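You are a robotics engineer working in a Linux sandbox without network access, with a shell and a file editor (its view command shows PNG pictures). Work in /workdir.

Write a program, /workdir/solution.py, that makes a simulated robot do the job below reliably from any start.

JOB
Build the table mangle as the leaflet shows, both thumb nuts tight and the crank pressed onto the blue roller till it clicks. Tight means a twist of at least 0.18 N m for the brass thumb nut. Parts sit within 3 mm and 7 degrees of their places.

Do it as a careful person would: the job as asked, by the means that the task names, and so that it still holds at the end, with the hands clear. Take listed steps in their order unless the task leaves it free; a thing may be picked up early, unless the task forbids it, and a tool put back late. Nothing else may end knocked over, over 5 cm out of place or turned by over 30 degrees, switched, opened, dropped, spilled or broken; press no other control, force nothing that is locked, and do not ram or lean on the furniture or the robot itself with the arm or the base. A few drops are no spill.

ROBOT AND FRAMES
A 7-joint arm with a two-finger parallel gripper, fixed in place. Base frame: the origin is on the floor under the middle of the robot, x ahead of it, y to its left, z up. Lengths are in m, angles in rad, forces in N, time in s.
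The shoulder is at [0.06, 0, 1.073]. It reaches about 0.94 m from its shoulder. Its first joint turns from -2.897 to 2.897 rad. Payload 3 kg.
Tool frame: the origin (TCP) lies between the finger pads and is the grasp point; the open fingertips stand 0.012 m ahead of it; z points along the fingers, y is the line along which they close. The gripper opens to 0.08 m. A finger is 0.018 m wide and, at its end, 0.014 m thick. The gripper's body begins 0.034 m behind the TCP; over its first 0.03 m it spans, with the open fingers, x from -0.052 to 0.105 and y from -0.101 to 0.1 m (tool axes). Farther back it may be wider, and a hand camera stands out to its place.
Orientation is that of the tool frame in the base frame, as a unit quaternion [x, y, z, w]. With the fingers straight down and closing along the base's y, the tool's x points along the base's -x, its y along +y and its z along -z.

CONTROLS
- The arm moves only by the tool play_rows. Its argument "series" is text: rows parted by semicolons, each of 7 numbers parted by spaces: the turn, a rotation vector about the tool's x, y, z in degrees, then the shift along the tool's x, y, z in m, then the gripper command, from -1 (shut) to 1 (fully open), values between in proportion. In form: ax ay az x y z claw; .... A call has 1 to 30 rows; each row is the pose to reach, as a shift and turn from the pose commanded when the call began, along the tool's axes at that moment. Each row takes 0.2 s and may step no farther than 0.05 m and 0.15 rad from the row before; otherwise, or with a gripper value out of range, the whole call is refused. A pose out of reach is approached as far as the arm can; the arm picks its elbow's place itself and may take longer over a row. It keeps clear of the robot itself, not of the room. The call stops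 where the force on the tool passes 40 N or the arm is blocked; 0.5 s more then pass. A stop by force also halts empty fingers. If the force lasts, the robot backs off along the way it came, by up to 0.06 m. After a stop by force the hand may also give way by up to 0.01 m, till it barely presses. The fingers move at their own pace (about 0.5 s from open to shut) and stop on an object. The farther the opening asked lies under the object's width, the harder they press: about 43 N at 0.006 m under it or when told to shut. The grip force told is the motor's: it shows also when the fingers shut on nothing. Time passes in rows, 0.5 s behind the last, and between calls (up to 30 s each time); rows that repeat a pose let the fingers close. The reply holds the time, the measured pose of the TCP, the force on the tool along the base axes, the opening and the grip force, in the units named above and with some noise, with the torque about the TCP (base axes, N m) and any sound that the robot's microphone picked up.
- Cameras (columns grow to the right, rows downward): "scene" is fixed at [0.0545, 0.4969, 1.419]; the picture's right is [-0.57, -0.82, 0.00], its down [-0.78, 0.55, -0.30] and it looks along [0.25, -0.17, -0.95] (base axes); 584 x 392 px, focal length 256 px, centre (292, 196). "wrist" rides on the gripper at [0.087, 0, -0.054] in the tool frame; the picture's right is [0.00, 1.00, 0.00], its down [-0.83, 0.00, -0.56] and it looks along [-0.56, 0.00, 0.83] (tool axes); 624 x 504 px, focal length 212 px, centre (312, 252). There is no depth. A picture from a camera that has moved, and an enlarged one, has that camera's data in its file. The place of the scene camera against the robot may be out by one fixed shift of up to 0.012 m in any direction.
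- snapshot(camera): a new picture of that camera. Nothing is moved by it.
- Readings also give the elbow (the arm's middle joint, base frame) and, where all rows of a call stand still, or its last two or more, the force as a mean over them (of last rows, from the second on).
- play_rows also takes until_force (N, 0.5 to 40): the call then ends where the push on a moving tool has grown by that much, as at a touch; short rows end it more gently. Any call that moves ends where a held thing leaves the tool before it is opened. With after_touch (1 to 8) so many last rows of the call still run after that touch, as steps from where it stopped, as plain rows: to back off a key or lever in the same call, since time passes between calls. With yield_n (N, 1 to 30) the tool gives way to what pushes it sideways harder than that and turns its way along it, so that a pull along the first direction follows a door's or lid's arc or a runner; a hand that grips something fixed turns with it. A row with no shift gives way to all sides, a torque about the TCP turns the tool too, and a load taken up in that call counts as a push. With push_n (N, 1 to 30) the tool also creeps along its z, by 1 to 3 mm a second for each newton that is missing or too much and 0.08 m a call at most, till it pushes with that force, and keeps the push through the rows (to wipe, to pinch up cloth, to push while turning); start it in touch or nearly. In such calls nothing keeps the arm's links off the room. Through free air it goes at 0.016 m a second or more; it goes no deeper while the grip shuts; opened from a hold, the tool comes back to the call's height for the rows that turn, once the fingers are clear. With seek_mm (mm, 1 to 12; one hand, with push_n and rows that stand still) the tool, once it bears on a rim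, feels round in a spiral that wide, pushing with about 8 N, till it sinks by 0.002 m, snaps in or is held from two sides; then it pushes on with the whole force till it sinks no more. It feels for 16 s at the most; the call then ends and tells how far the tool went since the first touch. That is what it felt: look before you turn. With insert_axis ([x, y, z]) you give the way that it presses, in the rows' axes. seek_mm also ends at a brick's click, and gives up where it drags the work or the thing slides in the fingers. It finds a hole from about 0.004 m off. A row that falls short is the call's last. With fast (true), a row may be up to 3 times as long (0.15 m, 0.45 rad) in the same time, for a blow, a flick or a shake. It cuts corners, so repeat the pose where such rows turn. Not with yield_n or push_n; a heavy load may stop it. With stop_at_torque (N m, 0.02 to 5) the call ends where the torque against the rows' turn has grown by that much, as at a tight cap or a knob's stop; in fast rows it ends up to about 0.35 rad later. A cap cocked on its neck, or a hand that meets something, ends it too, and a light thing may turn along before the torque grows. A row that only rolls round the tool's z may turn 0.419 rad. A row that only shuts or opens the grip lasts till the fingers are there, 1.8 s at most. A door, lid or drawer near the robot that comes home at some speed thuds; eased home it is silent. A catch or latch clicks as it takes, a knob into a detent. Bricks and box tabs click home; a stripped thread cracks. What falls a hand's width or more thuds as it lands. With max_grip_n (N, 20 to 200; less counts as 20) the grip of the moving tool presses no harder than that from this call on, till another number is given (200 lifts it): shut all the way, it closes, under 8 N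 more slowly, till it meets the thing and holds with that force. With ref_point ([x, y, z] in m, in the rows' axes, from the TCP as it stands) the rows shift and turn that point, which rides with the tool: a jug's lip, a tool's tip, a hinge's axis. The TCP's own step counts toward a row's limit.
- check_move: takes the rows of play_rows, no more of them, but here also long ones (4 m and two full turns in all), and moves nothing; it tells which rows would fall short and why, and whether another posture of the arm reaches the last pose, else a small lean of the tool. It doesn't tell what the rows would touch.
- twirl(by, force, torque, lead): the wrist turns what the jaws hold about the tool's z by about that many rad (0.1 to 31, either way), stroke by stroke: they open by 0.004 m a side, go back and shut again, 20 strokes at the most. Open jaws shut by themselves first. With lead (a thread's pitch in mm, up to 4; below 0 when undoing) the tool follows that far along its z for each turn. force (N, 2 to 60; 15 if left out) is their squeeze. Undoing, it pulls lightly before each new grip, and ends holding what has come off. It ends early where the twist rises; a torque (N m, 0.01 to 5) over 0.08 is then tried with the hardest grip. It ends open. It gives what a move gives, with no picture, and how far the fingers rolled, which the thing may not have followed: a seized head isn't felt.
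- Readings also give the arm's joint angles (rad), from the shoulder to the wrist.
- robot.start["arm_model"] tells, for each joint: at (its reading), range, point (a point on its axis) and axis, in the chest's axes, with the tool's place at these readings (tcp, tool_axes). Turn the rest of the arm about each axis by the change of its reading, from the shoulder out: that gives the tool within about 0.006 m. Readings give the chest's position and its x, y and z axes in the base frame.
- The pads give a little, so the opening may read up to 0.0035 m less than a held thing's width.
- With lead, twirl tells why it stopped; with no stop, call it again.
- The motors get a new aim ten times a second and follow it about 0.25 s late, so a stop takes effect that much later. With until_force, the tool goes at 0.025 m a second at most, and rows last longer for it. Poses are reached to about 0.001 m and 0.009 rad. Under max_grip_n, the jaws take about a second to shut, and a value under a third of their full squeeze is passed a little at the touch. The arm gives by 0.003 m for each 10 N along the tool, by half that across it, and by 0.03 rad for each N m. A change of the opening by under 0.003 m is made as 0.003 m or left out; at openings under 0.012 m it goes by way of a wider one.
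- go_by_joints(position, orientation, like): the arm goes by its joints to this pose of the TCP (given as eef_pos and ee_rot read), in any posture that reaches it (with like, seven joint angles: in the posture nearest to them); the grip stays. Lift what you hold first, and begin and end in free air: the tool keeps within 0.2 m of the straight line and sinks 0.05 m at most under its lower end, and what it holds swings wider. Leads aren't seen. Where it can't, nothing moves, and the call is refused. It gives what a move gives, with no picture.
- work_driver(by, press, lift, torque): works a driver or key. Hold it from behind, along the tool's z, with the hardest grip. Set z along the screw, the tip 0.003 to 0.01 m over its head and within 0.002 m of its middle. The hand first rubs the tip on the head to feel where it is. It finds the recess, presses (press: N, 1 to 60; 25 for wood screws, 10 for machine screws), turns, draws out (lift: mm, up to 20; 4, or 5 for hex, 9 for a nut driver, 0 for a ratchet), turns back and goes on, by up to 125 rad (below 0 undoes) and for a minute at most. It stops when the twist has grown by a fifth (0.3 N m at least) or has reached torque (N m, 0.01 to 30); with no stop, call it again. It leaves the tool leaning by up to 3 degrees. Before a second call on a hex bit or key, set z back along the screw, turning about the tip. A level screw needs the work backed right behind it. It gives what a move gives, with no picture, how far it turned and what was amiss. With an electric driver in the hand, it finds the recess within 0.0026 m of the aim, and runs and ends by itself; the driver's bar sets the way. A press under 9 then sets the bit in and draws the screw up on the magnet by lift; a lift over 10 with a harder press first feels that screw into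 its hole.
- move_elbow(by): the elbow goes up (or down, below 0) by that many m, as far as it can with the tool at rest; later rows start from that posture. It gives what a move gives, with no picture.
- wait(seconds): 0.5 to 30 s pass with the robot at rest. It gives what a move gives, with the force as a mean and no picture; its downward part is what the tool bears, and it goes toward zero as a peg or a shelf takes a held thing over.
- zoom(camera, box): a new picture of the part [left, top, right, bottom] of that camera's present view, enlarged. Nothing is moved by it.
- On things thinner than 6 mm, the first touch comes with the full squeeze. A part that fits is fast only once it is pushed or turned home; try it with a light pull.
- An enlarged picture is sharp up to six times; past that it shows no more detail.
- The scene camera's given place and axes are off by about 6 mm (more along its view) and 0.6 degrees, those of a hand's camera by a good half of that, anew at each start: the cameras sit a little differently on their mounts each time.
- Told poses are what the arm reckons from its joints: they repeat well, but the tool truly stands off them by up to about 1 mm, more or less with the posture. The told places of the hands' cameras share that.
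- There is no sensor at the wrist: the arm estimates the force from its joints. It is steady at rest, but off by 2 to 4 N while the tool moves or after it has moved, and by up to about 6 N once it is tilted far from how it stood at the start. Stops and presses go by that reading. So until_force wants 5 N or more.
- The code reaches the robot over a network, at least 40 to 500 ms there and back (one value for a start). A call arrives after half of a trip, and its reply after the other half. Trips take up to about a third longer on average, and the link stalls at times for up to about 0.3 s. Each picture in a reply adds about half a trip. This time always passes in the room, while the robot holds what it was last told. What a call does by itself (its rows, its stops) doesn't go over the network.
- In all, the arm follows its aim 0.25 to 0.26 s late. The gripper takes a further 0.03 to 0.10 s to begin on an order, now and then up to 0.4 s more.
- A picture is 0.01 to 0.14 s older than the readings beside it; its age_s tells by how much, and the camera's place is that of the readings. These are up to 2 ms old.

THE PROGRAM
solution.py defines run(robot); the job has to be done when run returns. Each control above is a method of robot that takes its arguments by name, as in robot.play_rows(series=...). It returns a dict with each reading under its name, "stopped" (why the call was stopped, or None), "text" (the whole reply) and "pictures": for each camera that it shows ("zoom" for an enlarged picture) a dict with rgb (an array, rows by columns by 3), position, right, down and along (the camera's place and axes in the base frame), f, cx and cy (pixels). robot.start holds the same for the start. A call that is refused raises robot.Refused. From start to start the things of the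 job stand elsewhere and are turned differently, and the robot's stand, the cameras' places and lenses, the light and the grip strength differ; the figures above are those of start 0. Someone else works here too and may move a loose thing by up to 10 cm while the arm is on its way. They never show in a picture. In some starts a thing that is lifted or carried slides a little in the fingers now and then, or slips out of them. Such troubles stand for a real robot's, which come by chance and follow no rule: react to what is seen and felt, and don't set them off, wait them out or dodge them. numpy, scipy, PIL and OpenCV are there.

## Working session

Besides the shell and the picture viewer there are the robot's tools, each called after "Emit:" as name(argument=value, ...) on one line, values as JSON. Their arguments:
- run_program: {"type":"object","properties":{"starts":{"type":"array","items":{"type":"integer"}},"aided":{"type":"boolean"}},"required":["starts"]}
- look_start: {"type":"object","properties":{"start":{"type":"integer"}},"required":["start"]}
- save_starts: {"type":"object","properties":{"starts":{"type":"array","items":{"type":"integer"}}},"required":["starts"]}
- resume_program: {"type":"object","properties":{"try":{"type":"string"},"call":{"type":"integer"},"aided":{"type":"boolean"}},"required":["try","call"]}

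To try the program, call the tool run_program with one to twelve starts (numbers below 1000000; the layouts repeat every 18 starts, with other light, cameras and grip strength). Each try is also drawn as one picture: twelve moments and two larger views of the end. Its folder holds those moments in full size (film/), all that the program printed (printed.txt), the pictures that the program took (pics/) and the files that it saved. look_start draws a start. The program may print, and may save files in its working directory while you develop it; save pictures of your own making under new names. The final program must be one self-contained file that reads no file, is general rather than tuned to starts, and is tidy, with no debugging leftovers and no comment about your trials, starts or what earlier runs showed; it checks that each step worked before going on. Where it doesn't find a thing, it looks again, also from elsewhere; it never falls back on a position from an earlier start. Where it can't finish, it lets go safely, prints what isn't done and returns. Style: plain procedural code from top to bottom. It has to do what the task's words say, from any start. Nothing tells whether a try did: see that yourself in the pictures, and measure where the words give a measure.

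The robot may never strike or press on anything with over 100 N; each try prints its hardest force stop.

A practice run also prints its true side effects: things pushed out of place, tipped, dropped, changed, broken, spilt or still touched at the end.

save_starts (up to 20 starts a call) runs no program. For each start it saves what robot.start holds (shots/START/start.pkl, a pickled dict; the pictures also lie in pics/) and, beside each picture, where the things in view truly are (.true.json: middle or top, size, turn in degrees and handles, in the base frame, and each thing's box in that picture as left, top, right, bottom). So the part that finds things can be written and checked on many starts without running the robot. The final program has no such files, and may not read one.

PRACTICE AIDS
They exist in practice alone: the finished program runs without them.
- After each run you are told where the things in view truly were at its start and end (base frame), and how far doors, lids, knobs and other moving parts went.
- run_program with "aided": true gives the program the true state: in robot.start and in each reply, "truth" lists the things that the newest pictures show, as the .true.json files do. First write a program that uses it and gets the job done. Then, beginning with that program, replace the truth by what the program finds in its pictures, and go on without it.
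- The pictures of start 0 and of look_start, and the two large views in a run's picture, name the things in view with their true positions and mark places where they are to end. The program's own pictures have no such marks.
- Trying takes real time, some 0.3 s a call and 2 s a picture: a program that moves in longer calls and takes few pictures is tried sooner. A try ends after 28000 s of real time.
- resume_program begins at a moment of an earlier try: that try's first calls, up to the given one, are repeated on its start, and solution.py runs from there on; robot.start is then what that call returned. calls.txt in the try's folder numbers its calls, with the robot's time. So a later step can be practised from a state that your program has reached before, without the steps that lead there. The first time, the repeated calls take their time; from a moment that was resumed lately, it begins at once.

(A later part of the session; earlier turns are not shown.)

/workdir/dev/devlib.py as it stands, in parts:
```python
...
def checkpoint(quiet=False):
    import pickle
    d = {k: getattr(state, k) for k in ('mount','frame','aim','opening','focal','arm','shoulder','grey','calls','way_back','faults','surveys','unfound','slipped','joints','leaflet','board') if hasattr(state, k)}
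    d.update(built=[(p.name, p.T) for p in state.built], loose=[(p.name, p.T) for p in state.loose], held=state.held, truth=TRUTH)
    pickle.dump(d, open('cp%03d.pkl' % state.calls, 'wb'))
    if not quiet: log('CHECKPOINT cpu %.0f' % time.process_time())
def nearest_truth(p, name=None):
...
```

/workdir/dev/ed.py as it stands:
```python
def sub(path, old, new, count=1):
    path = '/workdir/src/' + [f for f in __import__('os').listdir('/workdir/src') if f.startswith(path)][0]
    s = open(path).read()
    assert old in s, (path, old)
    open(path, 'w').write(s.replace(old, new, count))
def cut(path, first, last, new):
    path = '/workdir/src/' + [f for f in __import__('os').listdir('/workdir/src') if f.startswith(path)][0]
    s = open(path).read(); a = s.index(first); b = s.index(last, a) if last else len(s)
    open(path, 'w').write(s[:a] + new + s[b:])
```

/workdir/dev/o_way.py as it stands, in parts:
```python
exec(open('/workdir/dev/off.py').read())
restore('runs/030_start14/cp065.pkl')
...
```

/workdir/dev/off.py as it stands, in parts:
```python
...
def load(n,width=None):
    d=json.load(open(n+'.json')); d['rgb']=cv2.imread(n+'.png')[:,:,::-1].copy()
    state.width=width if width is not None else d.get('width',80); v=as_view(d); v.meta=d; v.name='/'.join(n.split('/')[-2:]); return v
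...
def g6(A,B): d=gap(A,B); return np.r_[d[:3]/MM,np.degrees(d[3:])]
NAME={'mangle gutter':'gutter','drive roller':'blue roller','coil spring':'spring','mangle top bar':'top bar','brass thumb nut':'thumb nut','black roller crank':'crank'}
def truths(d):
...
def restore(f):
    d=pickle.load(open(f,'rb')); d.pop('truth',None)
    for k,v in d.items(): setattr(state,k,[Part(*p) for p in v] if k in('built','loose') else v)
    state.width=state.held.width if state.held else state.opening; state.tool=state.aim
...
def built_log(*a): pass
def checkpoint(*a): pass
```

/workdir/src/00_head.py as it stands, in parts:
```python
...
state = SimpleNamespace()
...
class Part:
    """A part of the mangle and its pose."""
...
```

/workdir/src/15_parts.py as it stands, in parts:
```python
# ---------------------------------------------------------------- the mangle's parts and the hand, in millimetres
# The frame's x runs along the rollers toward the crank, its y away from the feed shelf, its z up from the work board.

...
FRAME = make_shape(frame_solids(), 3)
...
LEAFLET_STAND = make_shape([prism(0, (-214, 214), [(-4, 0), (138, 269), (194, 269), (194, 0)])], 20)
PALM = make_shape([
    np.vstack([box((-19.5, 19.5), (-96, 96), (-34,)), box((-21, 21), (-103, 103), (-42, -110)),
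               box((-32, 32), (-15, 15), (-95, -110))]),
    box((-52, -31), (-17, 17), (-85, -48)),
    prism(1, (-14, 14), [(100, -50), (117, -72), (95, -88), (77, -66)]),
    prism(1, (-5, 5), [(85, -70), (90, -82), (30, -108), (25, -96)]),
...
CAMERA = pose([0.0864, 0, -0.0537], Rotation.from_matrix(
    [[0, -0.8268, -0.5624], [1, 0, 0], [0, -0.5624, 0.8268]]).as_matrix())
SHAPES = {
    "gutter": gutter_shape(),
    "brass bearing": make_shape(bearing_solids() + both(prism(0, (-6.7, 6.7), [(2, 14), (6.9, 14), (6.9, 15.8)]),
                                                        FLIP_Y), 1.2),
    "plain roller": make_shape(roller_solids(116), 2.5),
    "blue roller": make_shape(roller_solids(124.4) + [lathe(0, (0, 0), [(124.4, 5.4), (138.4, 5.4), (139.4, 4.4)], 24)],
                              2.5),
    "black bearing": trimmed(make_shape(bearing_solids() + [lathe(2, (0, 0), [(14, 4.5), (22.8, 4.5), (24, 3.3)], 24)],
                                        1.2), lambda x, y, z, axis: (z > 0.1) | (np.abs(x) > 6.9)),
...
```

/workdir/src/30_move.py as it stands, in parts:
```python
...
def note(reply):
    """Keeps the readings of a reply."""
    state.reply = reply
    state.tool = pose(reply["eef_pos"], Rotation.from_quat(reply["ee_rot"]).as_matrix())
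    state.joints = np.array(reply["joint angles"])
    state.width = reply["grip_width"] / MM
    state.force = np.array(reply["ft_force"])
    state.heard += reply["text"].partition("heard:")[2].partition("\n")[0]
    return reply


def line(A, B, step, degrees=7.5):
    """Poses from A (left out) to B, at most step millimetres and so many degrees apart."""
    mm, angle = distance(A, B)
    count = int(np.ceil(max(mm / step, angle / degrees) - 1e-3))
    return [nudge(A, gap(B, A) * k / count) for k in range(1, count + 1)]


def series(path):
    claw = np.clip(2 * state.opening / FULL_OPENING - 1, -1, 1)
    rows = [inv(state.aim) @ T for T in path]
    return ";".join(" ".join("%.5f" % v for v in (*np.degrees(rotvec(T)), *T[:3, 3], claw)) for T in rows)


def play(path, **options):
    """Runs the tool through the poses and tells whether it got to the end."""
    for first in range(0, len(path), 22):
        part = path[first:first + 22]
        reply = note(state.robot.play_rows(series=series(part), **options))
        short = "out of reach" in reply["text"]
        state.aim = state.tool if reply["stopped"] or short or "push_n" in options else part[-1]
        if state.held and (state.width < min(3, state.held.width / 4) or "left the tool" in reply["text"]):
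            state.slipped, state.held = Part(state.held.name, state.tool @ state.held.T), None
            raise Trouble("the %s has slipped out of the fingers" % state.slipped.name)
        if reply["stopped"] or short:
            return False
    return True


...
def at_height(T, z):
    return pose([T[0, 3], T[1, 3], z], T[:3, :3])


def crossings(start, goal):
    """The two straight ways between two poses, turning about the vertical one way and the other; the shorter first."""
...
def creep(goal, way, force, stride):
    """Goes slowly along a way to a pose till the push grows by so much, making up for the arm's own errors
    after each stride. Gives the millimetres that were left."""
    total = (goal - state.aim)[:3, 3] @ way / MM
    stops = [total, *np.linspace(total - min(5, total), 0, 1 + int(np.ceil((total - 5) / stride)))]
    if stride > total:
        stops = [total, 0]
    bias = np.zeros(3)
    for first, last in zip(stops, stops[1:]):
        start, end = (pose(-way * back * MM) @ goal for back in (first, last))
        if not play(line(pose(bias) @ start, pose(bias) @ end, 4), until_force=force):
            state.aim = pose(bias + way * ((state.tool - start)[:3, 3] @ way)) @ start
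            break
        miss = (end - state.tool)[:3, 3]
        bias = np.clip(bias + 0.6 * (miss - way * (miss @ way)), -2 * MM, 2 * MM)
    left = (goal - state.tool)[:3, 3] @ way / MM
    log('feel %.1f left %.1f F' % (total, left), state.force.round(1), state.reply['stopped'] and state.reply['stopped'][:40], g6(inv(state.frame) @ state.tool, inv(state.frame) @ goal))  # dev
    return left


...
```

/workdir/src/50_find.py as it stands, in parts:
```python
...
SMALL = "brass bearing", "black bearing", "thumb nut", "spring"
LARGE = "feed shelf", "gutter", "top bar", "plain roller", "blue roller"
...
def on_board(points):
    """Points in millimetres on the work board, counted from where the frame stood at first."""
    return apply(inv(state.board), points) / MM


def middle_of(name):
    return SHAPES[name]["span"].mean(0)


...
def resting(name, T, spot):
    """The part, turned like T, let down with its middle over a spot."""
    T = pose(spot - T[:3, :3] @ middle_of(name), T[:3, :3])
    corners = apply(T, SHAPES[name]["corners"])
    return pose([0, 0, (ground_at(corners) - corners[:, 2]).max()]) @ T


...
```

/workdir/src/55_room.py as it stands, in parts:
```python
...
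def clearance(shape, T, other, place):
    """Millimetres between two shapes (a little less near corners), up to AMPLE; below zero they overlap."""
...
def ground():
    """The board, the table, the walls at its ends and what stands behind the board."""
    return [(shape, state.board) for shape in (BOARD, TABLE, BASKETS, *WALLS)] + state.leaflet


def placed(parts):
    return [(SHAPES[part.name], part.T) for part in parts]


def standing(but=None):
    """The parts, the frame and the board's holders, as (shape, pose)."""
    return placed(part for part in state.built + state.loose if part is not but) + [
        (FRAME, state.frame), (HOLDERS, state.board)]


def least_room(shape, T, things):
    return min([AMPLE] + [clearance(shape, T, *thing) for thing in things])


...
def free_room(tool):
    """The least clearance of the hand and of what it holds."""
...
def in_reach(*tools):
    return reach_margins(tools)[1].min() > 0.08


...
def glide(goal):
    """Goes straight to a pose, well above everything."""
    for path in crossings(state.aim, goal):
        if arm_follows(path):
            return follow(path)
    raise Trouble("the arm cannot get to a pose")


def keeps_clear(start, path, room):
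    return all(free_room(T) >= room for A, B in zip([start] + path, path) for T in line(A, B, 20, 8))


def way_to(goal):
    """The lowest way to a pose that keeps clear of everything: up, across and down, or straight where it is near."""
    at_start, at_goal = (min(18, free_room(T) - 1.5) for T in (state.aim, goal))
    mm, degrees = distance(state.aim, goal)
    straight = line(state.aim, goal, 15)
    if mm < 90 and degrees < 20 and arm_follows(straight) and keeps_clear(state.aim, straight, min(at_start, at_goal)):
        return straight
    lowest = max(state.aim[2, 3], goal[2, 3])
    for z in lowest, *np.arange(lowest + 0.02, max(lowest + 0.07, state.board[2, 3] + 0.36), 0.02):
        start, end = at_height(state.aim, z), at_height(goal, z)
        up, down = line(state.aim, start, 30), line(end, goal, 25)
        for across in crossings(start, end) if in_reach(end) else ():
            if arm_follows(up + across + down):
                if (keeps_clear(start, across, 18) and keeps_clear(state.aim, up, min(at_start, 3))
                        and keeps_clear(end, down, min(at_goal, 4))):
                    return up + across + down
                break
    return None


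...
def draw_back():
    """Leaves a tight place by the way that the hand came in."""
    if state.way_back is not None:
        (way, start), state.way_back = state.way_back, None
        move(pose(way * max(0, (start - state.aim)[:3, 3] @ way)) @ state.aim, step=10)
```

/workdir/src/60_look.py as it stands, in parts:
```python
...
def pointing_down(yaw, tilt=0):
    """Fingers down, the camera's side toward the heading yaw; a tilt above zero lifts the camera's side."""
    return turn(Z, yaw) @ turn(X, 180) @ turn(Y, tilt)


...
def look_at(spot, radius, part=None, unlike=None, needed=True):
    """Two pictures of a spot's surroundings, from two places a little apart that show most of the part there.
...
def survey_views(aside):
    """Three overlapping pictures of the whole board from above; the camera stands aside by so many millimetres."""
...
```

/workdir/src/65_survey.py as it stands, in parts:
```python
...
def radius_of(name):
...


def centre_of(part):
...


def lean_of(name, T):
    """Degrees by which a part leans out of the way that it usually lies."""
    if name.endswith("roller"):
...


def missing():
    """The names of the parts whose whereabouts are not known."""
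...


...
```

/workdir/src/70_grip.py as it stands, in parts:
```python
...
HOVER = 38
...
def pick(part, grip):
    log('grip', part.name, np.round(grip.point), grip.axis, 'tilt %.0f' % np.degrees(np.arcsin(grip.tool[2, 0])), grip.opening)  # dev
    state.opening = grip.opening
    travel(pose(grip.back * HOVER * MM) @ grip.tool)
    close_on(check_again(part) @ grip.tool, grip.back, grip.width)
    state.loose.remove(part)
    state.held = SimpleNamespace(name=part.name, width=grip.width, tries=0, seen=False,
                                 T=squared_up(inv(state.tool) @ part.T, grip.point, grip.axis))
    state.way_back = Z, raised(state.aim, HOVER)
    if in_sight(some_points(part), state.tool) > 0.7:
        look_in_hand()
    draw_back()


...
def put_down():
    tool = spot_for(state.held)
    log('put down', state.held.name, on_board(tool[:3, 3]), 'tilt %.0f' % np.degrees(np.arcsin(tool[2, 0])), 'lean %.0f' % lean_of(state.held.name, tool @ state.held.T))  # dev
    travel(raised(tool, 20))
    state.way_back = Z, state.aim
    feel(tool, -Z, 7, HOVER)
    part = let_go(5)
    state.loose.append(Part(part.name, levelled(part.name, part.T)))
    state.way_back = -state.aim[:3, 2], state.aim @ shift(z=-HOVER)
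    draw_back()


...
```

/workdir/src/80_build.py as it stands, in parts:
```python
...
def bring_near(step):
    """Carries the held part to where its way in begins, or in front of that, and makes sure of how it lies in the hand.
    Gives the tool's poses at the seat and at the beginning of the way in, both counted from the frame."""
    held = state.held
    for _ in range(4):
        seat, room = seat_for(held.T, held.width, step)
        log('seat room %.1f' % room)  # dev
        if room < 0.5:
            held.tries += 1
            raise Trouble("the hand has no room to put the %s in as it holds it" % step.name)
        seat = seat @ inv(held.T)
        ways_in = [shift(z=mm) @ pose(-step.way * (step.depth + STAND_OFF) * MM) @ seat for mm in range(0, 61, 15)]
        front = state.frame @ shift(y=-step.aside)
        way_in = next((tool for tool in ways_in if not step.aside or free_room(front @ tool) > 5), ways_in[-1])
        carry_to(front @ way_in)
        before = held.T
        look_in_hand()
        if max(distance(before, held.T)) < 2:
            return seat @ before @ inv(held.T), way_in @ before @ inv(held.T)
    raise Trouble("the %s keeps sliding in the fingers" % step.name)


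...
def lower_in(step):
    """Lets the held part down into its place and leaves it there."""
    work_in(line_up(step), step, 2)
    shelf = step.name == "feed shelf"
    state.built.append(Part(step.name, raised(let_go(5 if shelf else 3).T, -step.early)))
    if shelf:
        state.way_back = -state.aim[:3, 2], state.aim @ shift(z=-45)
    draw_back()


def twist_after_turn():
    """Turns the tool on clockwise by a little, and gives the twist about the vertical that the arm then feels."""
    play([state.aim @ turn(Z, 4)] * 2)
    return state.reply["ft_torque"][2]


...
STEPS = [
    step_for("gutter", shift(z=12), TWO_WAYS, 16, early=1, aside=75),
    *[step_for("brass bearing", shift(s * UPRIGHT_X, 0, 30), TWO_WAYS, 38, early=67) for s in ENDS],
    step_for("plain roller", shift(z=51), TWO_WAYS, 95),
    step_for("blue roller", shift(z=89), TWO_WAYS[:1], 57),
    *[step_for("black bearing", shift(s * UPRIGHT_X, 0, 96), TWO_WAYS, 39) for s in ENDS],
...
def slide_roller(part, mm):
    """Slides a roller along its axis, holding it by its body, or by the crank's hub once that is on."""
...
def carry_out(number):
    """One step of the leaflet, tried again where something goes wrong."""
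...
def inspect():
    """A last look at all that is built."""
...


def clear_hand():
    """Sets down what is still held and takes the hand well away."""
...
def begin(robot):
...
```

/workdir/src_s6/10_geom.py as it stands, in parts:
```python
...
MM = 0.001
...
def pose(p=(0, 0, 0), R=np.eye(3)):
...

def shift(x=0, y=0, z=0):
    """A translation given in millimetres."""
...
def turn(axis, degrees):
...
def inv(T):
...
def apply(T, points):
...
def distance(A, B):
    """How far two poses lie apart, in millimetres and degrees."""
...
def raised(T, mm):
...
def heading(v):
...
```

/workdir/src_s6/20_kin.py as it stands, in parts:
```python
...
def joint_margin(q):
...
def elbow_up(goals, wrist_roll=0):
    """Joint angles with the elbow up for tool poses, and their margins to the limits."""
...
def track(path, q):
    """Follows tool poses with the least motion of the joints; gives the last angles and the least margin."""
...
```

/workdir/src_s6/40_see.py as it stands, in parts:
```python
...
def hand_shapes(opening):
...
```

```bash
cd /workdir; nproc; cat > dev/kin.py <<'E'
"""offline planning test: python dev/kin.py layout [seed] [drops]"""
exec(open('/workdir/dev/off.py').read())
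import sys, traceback
L = int(sys.argv[1]); seed = int(sys.argv[2]) if len(sys.argv) > 2 else 0; drops = int(sys.argv[3]) if len(sys.argv) > 3 else 0
rng = np.random.default_rng(seed * 100 + L); LOG = []
def log(*a):
    s = ' '.join(map(str, a)); LOG.append(s)
    if os.environ.get('V'): print(s)
def settle(name, T):
    pts = SHAPES[name]['corners']; com = np.mean([s.mean(0) for s in SHAPES[name]['solids'][:1]], 0) if name in ('top bar', 'feed shelf', 'thumb nut') else middle_of(name)
    if name == 'black bearing': com = np.array([0, 0, .008])
    if name == 'crank': com = np.array([.022, .028, 0])
    eq = ConvexHull(pts).equations; d = -T[2, :3]
    for _ in range(30):
        t = -(eq[:, :3] @ com + eq[:, 3]) / np.maximum(eq[:, :3] @ d, 1e-9); d = eq[t.argmin(), :3]
    R = Rotation.align_vectors([-Z], [T[:3, :3] @ d])[0].as_matrix()
    T2 = pose(R=R) @ T
    if name.endswith('roller'): T2 = turn(Z, heading(T2[:, 0]))
    if name == 'spring' and T2[2, 2] < -.5: T2 = T2 @ turn(X, 180)
    return resting(name, T2, apply(T, middle_of(name)))
S = pickle.load(open(f'/workdir/shots/{L}/start.pkl', 'rb'))
things = {}
for cam in 'scene', 'wrist':
    for t in json.load(open(f'/workdir/shots/{L}/pics/000_{cam}.true.json'))['things']: things[(t['name'], tuple(t['centre']))] = t
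class Refused(Exception): pass
class Fake:
    start = S; Refused = Refused; w = None; n = 0
    def reply(s, T, q, width, **k):
        return dict({'eef_pos': T[:3, 3], 'ee_rot': Rotation.from_matrix(T[:3, :3]).as_quat(), 'joint angles': q, 'grip_width': width * MM, 'ft_force': [0, 0, 0], 'ft_torque': [0, 0, .5 * (state.opening == 0)], 'text': 'heard: snap\n', 'stopped': None}, **k)
    def play_rows(s, series, **o):
        rows = [np.array(r.split(), float) for r in series.split(';')]; q = state.joints; T = state.aim
        for r in rows:
            T1 = state.aim @ pose(r[3:6], Rotation.from_rotvec(np.radians(r[:3])).as_matrix())
            mm, dg = distance(T, T1); assert mm < 50.01 and dg < 8.6, (mm, dg)
            q1, m = track([T1], q); s.n += 1
            if m < -0.0: log('!! LIMIT', q1.round(2), on_board(T1[:3, 3]).round()); return s.reply(T, q, state.width, text='out of reach')
            q, T = q1, T1
            room = least_room(PALM, T, ground() + [(FRAME, state.frame)] + placed(state.built + state.loose))
            if room < 0.5: log('!! PALM %.1f' % room, on_board(T[:3, 3]).round())
            if state.held and drops and 'until_force' not in o and len(rows) > 2 and rng.random() < drops / 450:
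                name = state.held.name; P = T @ state.held.T; h = on_board(P[:3, 3])[2]
                for _ in range(200):
                    spot = apply(P, middle_of(name)) + np.r_[rng.normal(0, (10 + h / 4 + _) * MM, 2), 0]
                    R = pose(R=Rotation.from_rotvec(rng.normal(0, min(h / 100, 2) * (1 if name in SMALL or name == 'crank' else .25), 3)).as_matrix()) @ P
                    Q = settle(name, pose(spot - R[:3, :3] @ middle_of(name), R[:3, :3]))
                    if least_room(SHAPES[name], Q, standing() + ground()[2:]) > -1 and on_board(spot)[1] > -300: break
                HIDDEN.append(Part(name, Q)); log('!  DROP', name, on_board(spot).round(), 'lean %.0f' % lean_of(name, Q))
                return s.reply(T, q, 0, stopped='left', text='left the tool')
        return s.reply(T, q, max(state.opening, s.w) if state.opening == 0 else state.opening)
    def move_elbow(s, by): return s.reply(state.aim, elbow_up(state.aim)[0][0], state.width)
    def wait(s, seconds): return s.reply(state.aim, state.joints, state.width)
    def twirl(s, **k): return s.reply(state.aim, state.joints, 38, stopped='twist')
robot = Fake(); begin(robot)
F = [t for t in things.values() if 'frame' in t['name']][0]
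state.frame = state.board = pose([*F['centre'][:2], .729]) @ turn(Z, F['yaw']) @ shift(0, 9, 0)
state.leaflet = [(LEAFLET_STAND, state.board @ shift(40, 110, -9))]
HIDDEN = []
for t in things.values():
    n = NAME.get(t['name'], t['name'])
    if n not in SHAPES: continue
    R = turn(Z, t['yaw'] + 90 * n.endswith('roller'))
    if n == 'blue roller': R = state.frame @ turn(Z, 0); R = pose(R=R[:3, :3])
    if n == 'crank': R = turn(Z, t['yaw'] + 90 * seed) @ turn(X, 180 * (seed % 2))
    elif not n.endswith('roller'): R = R @ turn(X if n != 'top bar' else Y, t['tilt'])
    T = resting(n, R, np.array(t['centre'])); HIDDEN.append(Part(n, T))
names = [s.name for s in STEPS]
for p in HIDDEN: names.remove(p.name)
for n in names:
    while True:
        T = resting(n, turn(Z, rng.uniform(0, 360)), apply(state.board, np.array([rng.uniform(-380, 100), rng.uniform(-260, -100), 0]) * MM))
        if least_room(SHAPES[n], T, placed(HIDDEN)) > 8: HIDDEN.append(Part(n, T)); break
def photo(*a): return SimpleNamespace(camera=state.tool @ CAMERA)
def find_frame(): glide(state.board @ shift(0, -60, 290) @ pointing_down(-90))
def survey():
    state.opening = 80; survey_views((0, -70, 70)[state.surveys % 3]); state.surveys += 1
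    while HIDDEN:
        p = HIDDEN.pop()
        if p.name not in LARGE: look_at(centre_of(p), 36, needed=False)
        state.loose.append(p)
    state.unfound = missing()
def locate(part):
    look_at(centre_of(part), radius_of(part.name) + 10, part)
    if getattr(part, 'seen', 0) == 0 and part in PUT: part.T = settle(part.name, part.T); log('   lies', part.name, 'lean %.0f' % lean_of(part.name, part.T)); PUT.remove(part)
    return True
PUT = []; _put = put_down
def put_down(): _put(); PUT.append(state.loose[-1])
def check_again(part): return np.eye(4)
def look_in_hand(): pass
def frame_from_here(m, f): return f
_close = close_on
def close_on(tool, back, width): robot.w = width; _close(tool, back, width)
def measure(part, step):
    if part.name == 'crank': part.T = state.frame @ step.place @ turn(X, -90)
    if part.name == 'brass bearing': part.T = state.frame @ step.place
    look_at(centre_of(part), radius_of(part.name) + (22 if part.name in SMALL else 0), part); return np.zeros(3), 0
def after_slip(step): state.slipped = None
def print(*a): log('PRINT', *a)
import builtins; t0 = time.time()
def log(*a):
    s = ' '.join(map(str, a)); LOG.append(s)
    if os.environ.get('V'): builtins.print(s)
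try:
    find_frame()
    for k in range(len(STEPS)):
        carry_out(k)
        if k in (4, 12): slide_roller(state.built[4], 0.5)
    inspect(); clear_hand(); res = 'OK'
except Trouble as e: res = 'FAIL %s' % e
except Exception: res = 'CRASH ' + traceback.format_exc()[-700:]
builtins.print('#', L, seed, res, 'rows', robot.n, 'cpu %.0f' % (time.time() - t0), 'detours', sum('DETOUR' in s for s in LOG), 'putdowns', [' '.join(s.split()[2:4]) for s in LOG if s.startswith('put down')],
    'seat', [float(s.split()[-1]) for s in LOG if s.startswith('seat room') and float(s.split()[-1]) < 4])
for s in [s for s in LOG if s.startswith('!') or s.startswith('TROUBLE') and 'slipped' not in s][:8]: builtins.print('     ', s[:150])
E
export OMP_NUM_THREADS=1 OPENBLAS_NUM_THREADS=1; time V=1 python dev/kin.py 7 2>&1 | grep -v "^feel\|^gripped\|^twirl\|^press\|^elbow" | cut -c1-170 | tail -70
```

```text
2
seat room 3.9
===== 7 spring
grip spring [ 0  0 18] [0. 1. 0.] tilt 15 31.6
seat room 9.3
===== 8 spring
grip spring [ 0  0 18] [0.71 0.71 0.  ] tilt 15 31.6
seat room 9.6
===== 9 top bar
grip top bar [ 0.  0. 22.] [0. 1. 0.] tilt 0 27.8
seat room 11.9
===== 10 thumb nut
grip thumb nut [ 0.  0. 10.] [-0.26  0.97  0.  ] tilt 0 39
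seat room 12.0
TWIST idle 0.00 [0.5 0.5 0.5] w 25.0  snap snap snap snap snap snap snap snap snap snap snap snap snap snap snap snap snap snap snap snap snap snap snap snap snap snap sn
===== 11 thumb nut
grip thumb nut [ 0.  0. 10.] [-0.97  0.26  0.  ] tilt 0 39
seat room 12.0
TWIST idle 0.00 [0.5 0.5 0.5] w 25.0  snap snap snap snap snap snap snap snap snap snap snap snap snap snap snap snap snap snap snap snap snap snap snap snap snap snap sn
===== 12 crank
grip crank [1 0 0] [0. 1. 0.] tilt 22 36
seat room 8.1
DETOUR [ 0.06  0.6  -0.39  1.81  0.72  1.01  0.84] [125.5   -0.   130.49] [185.65  39.71 147.05] 30
DETOUR [ 0.06  0.6  -0.39  1.81  0.72  1.01  0.84] [125.5   -0.   130.49] [185.65  39.71 147.05] 30
DETOUR [ 0.06  0.6  -0.39  1.81  0.72  1.01  0.84] [125.5   -0.   130.49] [185.65  39.71 147.05] 30
PRINT Trying again: no clear way was found.
TROUBLE no clear way was found
DETOUR [ 0.06  0.6  -0.39  1.81  0.72  1.01  0.84] [125.5   -0.   130.49] [185.65  39.71 147.05] 30
DETOUR [ 0.06  0.6  -0.39  1.81  0.72  1.01  0.84] [125.5   -0.   130.49] [185.65  39.71 147.05] 30
DETOUR [ 0.06  0.6  -0.39  1.81  0.72  1.01  0.84] [125.5   -0.   130.49] [185.65  39.71 147.05] 30
PRINT Trying again: no clear way was found.
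TROUBLE no clear way was found
DETOUR [ 0.06  0.6  -0.39  1.81  0.72  1.01  0.84] [125.5   -0.   130.49] [185.65  39.71 147.05] 30
DETOUR [ 0.06  0.6  -0.39  1.81  0.72  1.01  0.84] [125.5   -0.   130.49] [185.65  39.71 147.05] 30
DETOUR [ 0.06  0.6  -0.39  1.81  0.72  1.01  0.84] [125.5   -0.   130.49] [185.65  39.71 147.05] 30
PRINT Trying again: no clear way was found.
TROUBLE no clear way was found
DETOUR [ 0.06  0.6  -0.39  1.81  0.72  1.01  0.84] [125.5   -0.   130.49] [185.65  39.71 147.05] 30
DETOUR [ 0.06  0.6  -0.39  1.81  0.72  1.01  0.84] [125.5   -0.   130.49] [185.65  39.71 147.05] 30
DETOUR [ 0.06  0.6  -0.39  1.81  0.72  1.01  0.84] [125.5   -0.   130.49] [185.65  39.71 147.05] 30
PRINT Trying again: no clear way was found.
TROUBLE no clear way was found
DETOUR [ 0.06  0.6  -0.39  1.81  0.72  1.01  0.84] [125.5   -0.   130.49] [185.65  39.71 147.05] 30
DETOUR [ 0.06  0.6  -0.39  1.81  0.72  1.01  0.84] [125.5   -0.   130.49] [185.65  39.71 147.05] 30
DETOUR [ 0.06  0.6  -0.39  1.81  0.72  1.01  0.84] [125.5   -0.   130.49] [185.65  39.71 147.05] 30
PRINT Trying again: no clear way was found.
TROUBLE no clear way was found
DETOUR [ 0.06  0.6  -0.39  1.81  0.72  1.01  0.84] [125.5   -0.   130.49] [185.65  39.71 147.05] 30
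DETOUR [ 0.06  0.6  -0.39  1.81  0.72  1.01  0.84] [125.5   -0.   130.49] [185.65  39.71 147.05] 30
DETOUR [ 0.06  0.6  -0.39  1.81  0.72  1.01  0.84] [125.5   -0.   130.49] [185.65  39.71 147.05] 30
PRINT Trying again: no clear way was found.
TROUBLE no clear way was found
DETOUR [ 0.06  0.6  -0.39  1.81  0.72  1.01  0.84] [125.5   -0.   130.49] [185.65  39.71 147.05] 30
DETOUR [ 0.06  0.6  -0.39  1.81  0.72  1.01  0.84] [125.5   -0.   130.49] [185.65  39.71 147.05] 30
DETOUR [ 0.06  0.6  -0.39  1.81  0.72  1.01  0.84] [125.5   -0.   130.49] [185.65  39.71 147.05] 30
PRINT Trying again: no clear way was found.
TROUBLE no clear way was found
DETOUR [ 0.06  0.6  -0.39  1.81  0.72  1.01  0.84] [125.5   -0.   130.49] [185.65  39.71 147.05] 30
DETOUR [ 0.06  0.6  -0.39  1.81  0.72  1.01  0.84] [125.5   -0.   130.49] [185.65  39.71 147.05] 30
DETOUR [ 0.06  0.6  -0.39  1.81  0.72  1.01  0.84] [125.5   -0.   130.49] [185.65  39.71 147.05] 30
PRINT Trying again: no clear way was found.
TROUBLE no clear way was found
# 7 0 FAIL the crank could not be fitted rows 1660 cpu 446 detours 24 putdowns [] seat [3.9, 3.9]
      TROUBLE no clear way was found
      TROUBLE no clear way was found
      TROUBLE no clear way was found
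      TROUBLE no clear way was found
      TROUBLE no clear way was found
      TROUBLE no clear way was found
      TROUBLE no clear way was found
      TROUBLE no clear way was found
real	7m26.664s
user	7m26.236s
sys	0m0.088s
```

```bash
cd /workdir; python - <<'E'
s=open('dev/kin.py').read()
s=s.replace("import builtins; t0", '''def checkpoint(*a):
    if 'DETOUR' in (LOG or [''])[-1] or 'TROUBLE' in (LOG or [''])[-1]:
        d = {k: getattr(state, k) for k in ('mount','frame','aim','opening','focal','arm','shoulder','way_back','faults','surveys','unfound','joints','leaflet','board')}
        d.update(built=[(p.name, p.T) for p in state.built], loose=[(p.name, p.T) for p in state.loose], held=state.held, goal=GOAL[-1])
        pickle.dump(d, open(f'/tmp/kin_{L}_{seed}.pkl', 'wb'))
        if sum('no clear way' in s or 'cannot get' in s or 'no free' in s for s in LOG if s.startswith('TROUBLE')) > 0: raise Exception('stuck ' + [s for s in LOG if s.startswith('=====')][-1])
GOAL = []; _travel = travel
def travel(g): GOAL.append(g); _travel(g)
import builtins; t0''')
s=s.replace("traceback.format_exc()[-700:]","traceback.format_exc()[-(700 if 'stuck' not in traceback.format_exc()[-60:] else 45):].strip()")
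s=s.replace("'text': 'heard: snap\\n'","'text': 'heard: snap\\n' * (len(state.built) == 12 and not state.heard)")
open('dev/kin.py','w').write(s)
E
export OMP_NUM_THREADS=1 OPENBLAS_NUM_THREADS=1; python -m cProfile -o /tmp/prof dev/kin.py 7; python -c "
import pstats; pstats.Stats('/tmp/prof').sort_stats('cumtime').print_stats(22)" | cut -c1-130 | tail -26
cat > dev/o_way.py <<'E'
exec(open('/workdir/dev/off.py').read())
restore(sys.argv[1]); g=state.goal
print(state.joints, joint_margin(state.joints), 'room', free_room(state.aim), free_room(g), on_board(g[:3,3]), elbow_up(g))
lowest=max(state.aim[2,3],g[2,3])
for z in lowest, lowest+.04, lowest+.1,lowest+.2:
    start,end=at_height(state.aim,z),at_height(g,z)
    up,down=line(state.aim,start,30),line(end,g,25)
    for across in crossings(start,end):
        print(round(z,2),in_reach(end),track(up+across+down,state.joints)[1].round(2), [round(free_room(T)) for T in line(state.aim,start,20)], min(round(free_room(T)) for T in across), [round(free_room(T)) for T in down])
E
python dev/o_way.py /tmp/kin_7_0.pkl
```

```text
# 7 0 CRASH ^^^^^^^^^^^^
Exception: stuck ===== 12 crank rows 1660 cpu 166 detours 3 putdowns [] seat [3.9, 3.9]
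      TROUBLE no clear way was found

   ncalls  tottime  percall  cumtime  percall filename:lineno(function)
    523/1    0.007    0.000  167.715  167.715 {built-in method builtins.exec}
        1    0.001    0.001  167.715  167.715 dev/kin.py:1(<module>)
       13    0.000    0.000  165.777   12.752 /workdir/src/80_build.py:272(carry_out)
      107    0.001    0.000  103.364    0.966 dev/kin.py:105(travel)
      107    0.002    0.000  103.364    0.966 /workdir/src/55_room.py:133(travel)
    24707    8.320    0.000  102.206    0.004 /workdir/src/20_kin.py:22(solve_joints)
       39    0.055    0.001   98.590    2.528 /workdir/src/60_look.py:28(look_at)
      214    0.032    0.000   94.495    0.442 /workdir/src/55_room.py:92(way_to)
       17    0.002    0.000   92.527    5.443 dev/kin.py:92(measure)
      205    0.001    0.000   92.239    0.450 {built-in method builtins.next}
       13    0.000    0.000   92.067    7.082 /workdir/src/80_build.py:238(confirm)
        3    0.000    0.000   85.455   28.485 /workdir/src/55_room.py:143(<genexpr>)
      105    0.003    0.000   85.455    0.814 /workdir/src/55_room.py:142(<genexpr>)
   137826   18.468    0.000   70.715    0.001 /workdir/src/20_kin.py:4(arm_chain)
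     2783    0.187    0.000   66.191    0.024 /workdir/src/20_kin.py:66(track)
       13    0.000    0.000   63.493    4.884 /workdir/src/70_grip.py:307(fetch)
      975    0.005    0.000   54.228    0.056 /workdir/src/55_room.py:67(arm_follows)
       13    0.004    0.000   54.186    4.168 /workdir/src/70_grip.py:132(plan_grip)
    58502    0.665    0.000   52.358    0.001 /workdir/src/55_room.py:38(least_room)
       13    0.005    0.000   51.993    3.999 /workdir/src/70_grip.py:105(best_of)
      927    0.008    0.000   51.988    0.056 /workdir/src/70_grip.py:134(room_for)
  1159346   11.041    0.000   51.652    0.000 /workdir/src/55_room.py:7(clearance)


[ 0.06  0.6  -0.39  1.81  0.72  1.01  0.84] 1.1233232454490916 room 4.067119662058014 30 [185.65  39.71 147.05] (array([[-0.28,  0.61,  0.  ,  1.7 , -0.  ,  0.82,  1.29]]), array([0.79]))Traceback (most recent call last):
  File "/workdir/dev/o_way.py", line 9, in <module>
    print(round(z,2),in_reach(end),track(up+across+down,state.joints)[1].round(2), [round(free_room(T)) for T in line(state.aim,start,20)], min(round(free_room(T)) for T in across), [round(free_room(T)) for T in down])
                                   ^^^^^^^^^^^^^^^^^^^^^^^^^^^^^^^^^^^^^^^^^^^
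AttributeError: 'int' object has no attribute 'round'
```

```bash
cd /workdir; sed -i 's/track(up+across+down,state.joints)\[1\].round(2)/round(track(up+across+down,state.joints)[1],2)/' dev/o_way.py; cat >> dev/o_way.py <<'E'
for mm in range(0,100,10):
    T=raised(state.aim,mm); f=hand_shapes(round(max(state.width,state.opening)))[1]
    print(mm,[(p.name,round(clearance(s,T,SHAPES[p.name],p.T),1)) for p in state.built+state.loose for s in (PALM,f) if clearance(s,T,SHAPES[p.name],p.T)<10])
E
python dev/o_way.py /tmp/kin_7_0.pkl
```

```text
[ 0.06  0.6  -0.39  1.81  0.72  1.01  0.84] 1.1233232454490916 room 4.067119662058014 30 [185.65  39.71 147.05] (array([[-0.28,  0.61,  0.  ,  1.7 , -0.  ,  0.82,  1.29]]), array([0.79]))
0.88 True 1 [2] 21 []
0.88 True -4.9 [2] -4 []
0.92 True 1 [2, 2, 16] 23 [30, 30]
0.92 True -4.91 [2, 2, 16] 16 [30, 30]
0.98 True 0.98 [2, 3, 18, 30, 30, 30] 30 [30, 30, 30, 30]
0.98 True -4.95 [2, 3, 18, 30, 30, 30] 30 [30, 30, 30, 30]
1.08 True 0.93 [2, 3, 19, 30, 30, 30, 30, 30, 30, 30, 30] 30 [30, 30, 30, 30, 30, 30, 30, 30]
1.08 True -5.08 [2, 3, 19, 30, 30, 30, 30, 30, 30, 30, 30] 30 [30, 30, 30, 30, 30, 30, 30, 30]
0 [('spring', np.float64(8.2)), ('top bar', np.float64(4.1)), ('thumb nut', np.float64(6.1))]
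10 [('spring', np.float64(8.5)), ('top bar', np.float64(2.3)), ('thumb nut', np.float64(4.5))]
20 [('top bar', np.float64(3.0)), ('thumb nut', np.float64(1.7))]
30 [('top bar', np.float64(9.1)), ('thumb nut', np.float64(1.7))]
40 [('thumb nut', np.float64(3.7))]
50 []
60 []
70 []
80 []
90 []
```

```bash
cd /workdir; python - <<'E'
exec(open('/workdir/dev/ed.py').read())
sub('55', '''                if (keeps_clear(start, across, 18) and keeps_clear(state.aim, up, min(at_start, 3))
                        and keeps_clear(end, down, min(at_goal, 4))):
                    return up + across + down
                break''', '''                if not keeps_clear(start, across, 18):
                    break
                free = keeps_clear(state.aim, up, min(at_start, 1.5)) and keeps_clear(end, down, min(at_goal, 4))
                return up + across + down if free else None''')
sub('80', '''    state.way_back = Z, raised(state.aim, HOVER)
    draw_back()
    note(state.robot.wait''', '''    back_out(60)
    note(state.robot.wait''')
sub('80', '''    if shelf:
        state.way_back = -state.aim[:3, 2], state.aim @ shift(z=-45)
    draw_back()''', '''    back_out(45) if shelf else draw_back()''')
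sub('70', '''    state.way_back = -state.aim[:3, 2], state.aim @ shift(z=-HOVER)
    draw_back()''', '''    back_out(HOVER)''')
open('/workdir/src/55_room.py','a').write('''

def back_out(mm):
    """Draws the open hand back along its fingers."""
    state.way_back = -state.aim[:3, 2], state.aim @ shift(z=-mm)
    draw_back()
''')
sub('80', '''    back_out(45) if shelf else draw_back()''', '''    if shelf:
        back_out(45)
    draw_back()''')
E
cat > dev/kins.sh <<'E'
#!/bin/sh
# usage: kins.sh out seed drops layouts...
export OMP_NUM_THREADS=1 OPENBLAS_NUM_THREADS=1; out=$1; seed=$2; drops=$3; shift 3; cd /workdir
echo "$@" | tr ' ' '\n' | xargs -P 2 -I{} python dev/kin.py {} $seed $drops > $out 2>&1
E
sh dev/kins.sh /tmp/k0.txt 0 0 0 1 2 3 4 5 6 7 8 9 10 11 12 13 14 15 16 17; cat /tmp/k0.txt
```

```text
Still running in the background as job /tmp/bash_jobs.1000/1501482bee62 (pid 2281).
```

```bash
cat /tmp/k0.txt; ls /tmp/bash_jobs.1000/1501482bee62; ps aux | grep kin.py | head
```

```text
# 1 0 OK rows 2282 cpu 65 detours 0 putdowns [] seat [3.6, 3.9]
      !! PALM -0.5 [129.  -0.  99.]
      !! PALM -3.5 [129.  -0.  95.]
      !! PALM -6.3 [129.  -0.  91.]
      !! PALM -6.5 [129.  -0.  87.]
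      !! PALM -6.5 [129.   0.  88.]
      !! PALM -6.3 [129.   0.  88.]
      !! PALM -6.3 [129.   0.  88.]
      !! PALM -6.3 [130.   0.  88.]
# 0 0 OK rows 2234 cpu 71 detours 1 putdowns ['thumb nut'] seat [3.9, 3.9]
      !! PALM -0.4 [129.  -0.  99.]
      !! PALM -3.5 [129.  -0.  95.]
      !! PALM -6.2 [129.  -0.  91.]
      !! PALM -6.3 [129.  -0.  87.]
      !! PALM -6.3 [129.   0.  88.]
      !! PALM -6.1 [129.   0.  88.]
      !! PALM -6.1 [129.   0.  88.]
      !! PALM -6.1 [130.   0.  88.]
# 3 0 OK rows 2140 cpu 66 detours 0 putdowns [] seat [3.9, 3.9]
      !! PALM -0.6 [129.  -0.  99.]
      !! PALM -3.6 [129.  -0.  95.]
      !! PALM -5.9 [129.  -0.  91.]
      !! PALM -5.8 [129.  -0.  87.]
      !! PALM -5.8 [129.   0.  88.]
      !! PALM -5.5 [129.   0.  88.]
      !! PALM -5.5 [129.   0.  88.]
      !! PALM -5.5 [130.   0.  88.]
# 4 0 CRASH ^^^^^^^^^^^^
Exception: stuck ===== 0 gutter rows 249 cpu 12 detours 3 putdowns [] seat []
      TROUBLE no clear way was found
# 2 0 OK rows 2529 cpu 125 detours 1 putdowns ['feed shelf', 'brass bearing', 'black bearing', 'thumb nut'] seat [3.9, 3.9]
      !! PALM -0.5 [129.  -0.  99.]
      !! PALM -3.5 [129.  -0.  95.]
      !! PALM -6.3 [129.  -0.  91.]
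      !! PALM -6.5 [129.  -0.  87.]
      !! PALM -6.5 [129.  -0.  88.]
      !! PALM -6.3 [129.  -0.  88.]
      !! PALM -6.3 [129.  -0.  88.]
      !! PALM -6.3 [130.  -0.  88.]
# 5 0 OK rows 2354 cpu 81 detours 1 putdowns ['black bearing', 'black bearing'] seat [3.9, 3.9]
      !! PALM -0.3 [129.  -0.  99.]
      !! PALM -3.6 [129.  -0.  95.]
      !! PALM -5.9 [129.  -0.  91.]
      !! PALM -5.8 [129.  -0.  87.]
      !! PALM -5.8 [129.   0.  88.]
      !! PALM -5.5 [129.   0.  88.]
      !! PALM -5.5 [129.   0.  88.]
      !! PALM -5.5 [130.   0.  88.]
# 6 0 OK rows 2366 cpu 79 detours 1 putdowns ['thumb nut', 'feed shelf'] seat [3.9, 3.9]
      !! PALM -0.6 [129.  -0.  99.]
      !! PALM -3.6 [129.  -0.  95.]
      !! PALM -5.9 [129.  -0.  91.]
      !! PALM -5.8 [129.  -0.  87.]
      !! PALM -5.8 [129.   0.  88.]
      !! PALM -5.5 [129.   0.  88.]
      !! PALM -5.5 [129.   0.  88.]
      !! PALM -5.5 [130.   0.  88.]
# 7 0 OK rows 2147 cpu 73 detours 0 putdowns [] seat [3.9, 3.9]
      !! PALM -0.5 [129.  -0.  99.]
      !! PALM -3.5 [129.  -0.  95.]
      !! PALM -6.3 [129.  -0.  91.]
      !! PALM -6.5 [129.  -0.  87.]
      !! PALM -6.5 [129.   0.  88.]
      !! PALM -6.3 [129.   0.  88.]
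      !! PALM -6.3 [129.   0.  88.]
      !! PALM -6.3 [130.  -0.  88.]
# 8 0 OK rows 2376 cpu 75 detours 0 putdowns ['black bearing'] seat [3.9, 3.9]
      !! PALM -0.6 [129.  -0.  99.]
      !! PALM -3.3 [129.  -0.  95.]
      !! PALM -6.3 [129.  -0.  91.]
      !! PALM -6.5 [129.  -0.  87.]
      !! PALM -6.5 [129.   0.  88.]
      !! PALM -6.3 [129.   0.  88.]
      !! PALM -6.3 [129.   0.  88.]
      !! PALM -6.3 [130.   0.  88.]
# 9 0 OK rows 2221 cpu 78 detours 1 putdowns ['black bearing'] seat [3.9, 3.9]
      !! PALM -0.4 [129.  -0.  99.]
      !! PALM -3.4 [129.  -0.  95.]
      !! PALM -6.3 [129.  -0.  91.]
      !! PALM -6.5 [129.  -0.  87.]
      !! PALM -6.5 [129.   0.  88.]
      !! PALM -6.2 [129.   0.  88.]
      !! PALM -6.2 [129.   0.  88.]
      !! PALM -6.2 [130.   0.  88.]
# 10 0 CRASH ^^^^^
Exception: stuck ===== 6 black bearing rows 1004 cpu 45 detours 3 putdowns [] seat [3.9]
      TROUBLE no clear way was found
# 12 0 CRASH ^^^^^^^^^^^^
Exception: stuck ===== 12 crank rows 1864 cpu 84 detours 3 putdowns ['black bearing', 'thumb nut'] seat [3.9, 3.9]
      TROUBLE no clear way was found
# 13 0 OK rows 2203 cpu 82 detours 0 putdowns ['thumb nut'] seat [3.9, 3.9]
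      !! PALM -0.3 [129.  -0.  99.]
      !! PALM -3.6 [129.  -0.  95.]
      !! PALM -5.9 [129.  -0.  91.]
      !! PALM -5.8 [129.  -0.  87.]
      !! PALM -5.8 [129.   0.  88.]
      !! PALM -5.5 [129.   0.  88.]
      !! PALM -5.5 [129.   0.  88.]
      !! PALM -5.5 [130.   0.  88.]
# 14 0 CRASH ^^^^^^^^^^^^
Exception: stuck ===== 12 crank rows 1780 cpu 177 detours 3 putdowns ['crank ['] seat [3.0, 3.9, 3.9]
      !! LIMIT [ 1.49  0.46 -0.62  2.51 -1.47 -0.15  1.92] [  19. -152.   51.]
      TROUBLE a move was cut short: out of reach
      TROUBLE no clear way was found
# 15 0 OK rows 2413 cpu 77 detours 0 putdowns ['brass bearing', 'feed shelf'] seat [3.6, 3.9]
      !! PALM -0.6 [129.  -0.  99.]
      !! PALM -3.5 [129.  -0.  95.]
      !! PALM -6.0 [129.  -0.  91.]
      !! PALM -6.1 [129.  -0.  87.]
      !! PALM -6.1 [129.   0.  87.]
      !! PALM -5.6 [129.   0.  88.]
      !! PALM -5.6 [129.   0.  88.]
      !! PALM -5.6 [130.   0.  87.]
# 16 0 OK rows 2382 cpu 79 detours 0 putdowns ['brass bearing', 'thumb nut'] seat [3.6, 3.9]
      !! PALM -0.7 [129.  -0.  99.]
      !! PALM -3.3 [129.  -0.  95.]
      !! PALM -6.2 [129.  -0.  91.]
      !! PALM -6.2 [129.  -0.  87.]
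      !! PALM -6.2 [129.   0.  88.]
      !! PALM -6.2 [129.   0.  88.]
      !! PALM -6.2 [129.   0.  88.]
      !! PALM -6.2 [130.   0.  88.]
# 17 0 OK rows 2204 cpu 75 detours 0 putdowns [] seat [3.6, 3.9]
      !! PALM -0.5 [129.  -0.  99.]
      !! PALM -3.5 [129.  -0.  95.]
      !! PALM -6.3 [129.  -0.  91.]
      !! PALM -6.5 [129.  -0.  87.]
      !! PALM -6.5 [129.   0.  88.]
      !! PALM -6.3 [129.   0.  88.]
      !! PALM -6.3 [129.   0.  88.]
      !! PALM -6.3 [130.   0.  88.]
# 11 0 OK rows 2518 cpu 1150 detours 0 putdowns ['brass bearing', 'black bearing', 'spring ['] seat [3.9, 3.9]
      !! LIMIT [-2.88 -0.44  2.3   2.83  1.03  0.37 -1.07] [ -35. -296.   33.]
      !! LIMIT [-2.88 -0.44  2.3   2.83  1.03  0.37 -1.07] [ -35. -296.   33.]
      TROUBLE the fingers met something on their way in
      !! PALM -0.7 [129.  -0.  99.]
      !! PALM -3.3 [129.  -0.  95.]
      !! PALM -6.2 [129.  -0.  91.]
      !! PALM -6.2 [129.  -0.  87.]
      !! PALM -6.2 [129.  -0.  88.]
pid
rc
stderr
stdout
waiter
agent     2529  0.0  0.0   4320  2644 ?        S    03:22   0:00 grep kin.py
```

```bash
cd /workdir; export OMP_NUM_THREADS=1 OPENBLAS_NUM_THREADS=1; for L in 4 10 12 14; do echo "== $L"; python dev/o_way.py /tmp/kin_${L}_0.pkl 2>&1 | head -9 | cut -c1-220; python - <<E
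import pickle,numpy as np
d=pickle.load(open('/tmp/kin_${L}_0.pkl','rb')); B=np.linalg.inv(d['board']); a=B@d['aim']; g=B@d['goal']
print('aim',(a[:3,3]*1000).round(),a[:3,0].round(2),'goal',(g[:3,3]*1000).round(),g[:3,0].round(2),g[:3,2].round(2),d['held'] and d['held'].name)
E
done
```

```text
== 4
[ 0.81  0.11  0.36  2.6  -0.09  0.44  0.07] 0.4365784419028098 room 25.259199851978522 9.500000000000032 [-47.  -75.   58.5] (array([[1.19, 0.51, 0.  , 2.2 , 0.  , 0.43, 1.98]]), array([0.1]))
0.86 True 0.05 [] 6 [19, 19, 10]
0.86 True -0.19 [] 15 [19, 19, 10]
0.9 True -0.03 [25, 25] 12 [19, 19, 19, 19, 10]
0.9 True -0.42 [25, 25] 17 [19, 19, 19, 19, 10]
0.96 True -0.13 [25, 25, 30, 30, 30] 30 [28, 24, 19, 19, 19, 19, 10]
0.96 True -0.6 [25, 25, 30, 30, 30] 30 [28, 24, 19, 19, 19, 19, 10]
1.06 True -0.2 [25, 25, 30, 30, 30, 30, 30, 30, 30, 30] 30 [30, 30, 30, 30, 29, 24, 19, 19, 19, 19, 10]
1.06 True -0.65 [25, 25, 30, 30, 30, 30, 30, 30, 30, 30] 30 [30, 30, 30, 30, 29, 24, 19, 19, 19, 19, 10]
aim [  -3. -176.  130.] [ 0.4  -0.92  0.  ] goal [-47. -75.  58.] [-1.  0.  0.] [-0.  0. -1.] gutter
== 10
[ 1.08  0.12  0.49  2.6  -0.13  0.44  0.09] 0.4373905108783229 room 30 14.41671709128414 [-326.45 -308.27   45.9 ] (array([[ 1.76,  0.8 ,  0.  ,  1.69, -0.53,  1.33, -0.44]]), array([0.92]))
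0.86 True 0.54 [] 18 [18, 18, 18, 14]
0.86 True -1.34 [] 18 [18, 18, 18, 14]
0.9 True 0.44 [30, 30] 18 [18, 18, 18, 18, 14]
0.9 True -2.97 [30, 30] 18 [18, 18, 18, 18, 14]
0.96 True 0.44 [30, 30, 30, 30, 30] 18 [18, 18, 18, 18, 18, 18, 18, 14]
0.96 True -3.13 [30, 30, 30, 30, 30] 18 [18, 18, 18, 18, 18, 18, 18, 14]
1.06 True 0.44 [30, 30, 30, 30, 30, 30, 30, 30, 30, 30] 18 [18, 18, 18, 18, 18, 18, 18, 18, 18, 18, 18, 14]
1.06 True -2.96 [30, 30, 30, 30, 30, 30, 30, 30, 30, 30] 18 [18, 18, 18, 18, 18, 18, 18, 18, 18, 18, 18, 14]
aim [-248. -381.  130.] [ 0.73 -0.68  0.  ] goal [-326. -308.   46.] [0.68 0.12 0.72] [ 0.71  0.12 -0.69] None
== 12
[ 0.55  0.11 -0.27  2.6   0.07  0.44 -0.05] 0.43643440606519146 room 30 17.337578346040257 [ 326.08 -149.96   52.49] (array([[0.36, 0.63, 0.  , 2.08, 1.04, 0.1 , 1.89]]), array([0.19]))
0.86 False 0.07 [] 30 [30, 30, 30, 17]
0.86 False 0.43 [] 30 [30, 30, 30, 17]
0.9 False -0.08 [30, 30] 30 [30, 30, 30, 30, 17]
0.9 False 0.14 [30, 30] 30 [30, 30, 30, 30, 17]
0.96 False -0.31 [30, 30, 30, 30, 30] 30 [30, 30, 30, 30, 30, 30, 30, 17]
0.96 False -0.31 [30, 30, 30, 30, 30] 30 [30, 30, 30, 30, 30, 30, 30, 17]
1.06 False -0.54 [30, 30, 30, 30, 30, 30, 30, 30, 30, 30] 30 [30, 30, 30, 30, 30, 30, 30, 30, 30, 30, 30, 17]
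1.06 False -0.74 [30, 30, 30, 30, 30, 30, 30, 30, 30, 30] 30 [30, 30, 30, 30, 30, 30, 30, 30, 30, 30, 30, 17]
aim [ 241. -298.  130.] [-0.5  -0.87 -0.  ] goal [ 326. -150.   52.] [0.18 0.91 0.37] [ 0.07  0.37 -0.93] None
== 14
[ 1.6   0.55 -0.73  2.48 -1.46 -0.23  1.96] 0.11555980033449598 room 7.050248804482276 30 [  10.54 -140.51   97.3 ] (array([[ 1.03,  0.21,  0.  ,  2.58, -0.  ,  0.35,  0.51]]), array([0.46]))
0.83 True -1 [23, 30, 30] 30 []
0.83 True -4.28 [23, 30, 30] 0 []
0.87 True -1 [24, 30, 30, 30, 30] 30 [30, 30]
0.87 True -4.64 [24, 30, 30, 30, 30] 23 [30, 30]
0.93 True -1 [24, 30, 30, 30, 30, 30, 30, 30] 30 [30, 30, 30, 30]
0.93 True -4.78 [24, 30, 30, 30, 30, 30, 30, 30] 30 [30, 30, 30, 30]
1.03 True -1 [24, 30, 30, 30, 30, 30, 30, 30, 30, 30, 30, 30, 30] 30 [30, 30, 30, 30, 30, 30, 30, 30]
1.03 True -4.98 [24, 30, 30, 30, 30, 30, 30, 30, 30, 30, 30, 30, 30] 30 [30, 30, 30, 30, 30, 30, 30, 30]
aim [  19. -150.   42.] [-0.26 -0.92 -0.28] goal [  11. -141.   97.] [-0.28 -0.96  0.  ] [-0.  0. -1.] None
```

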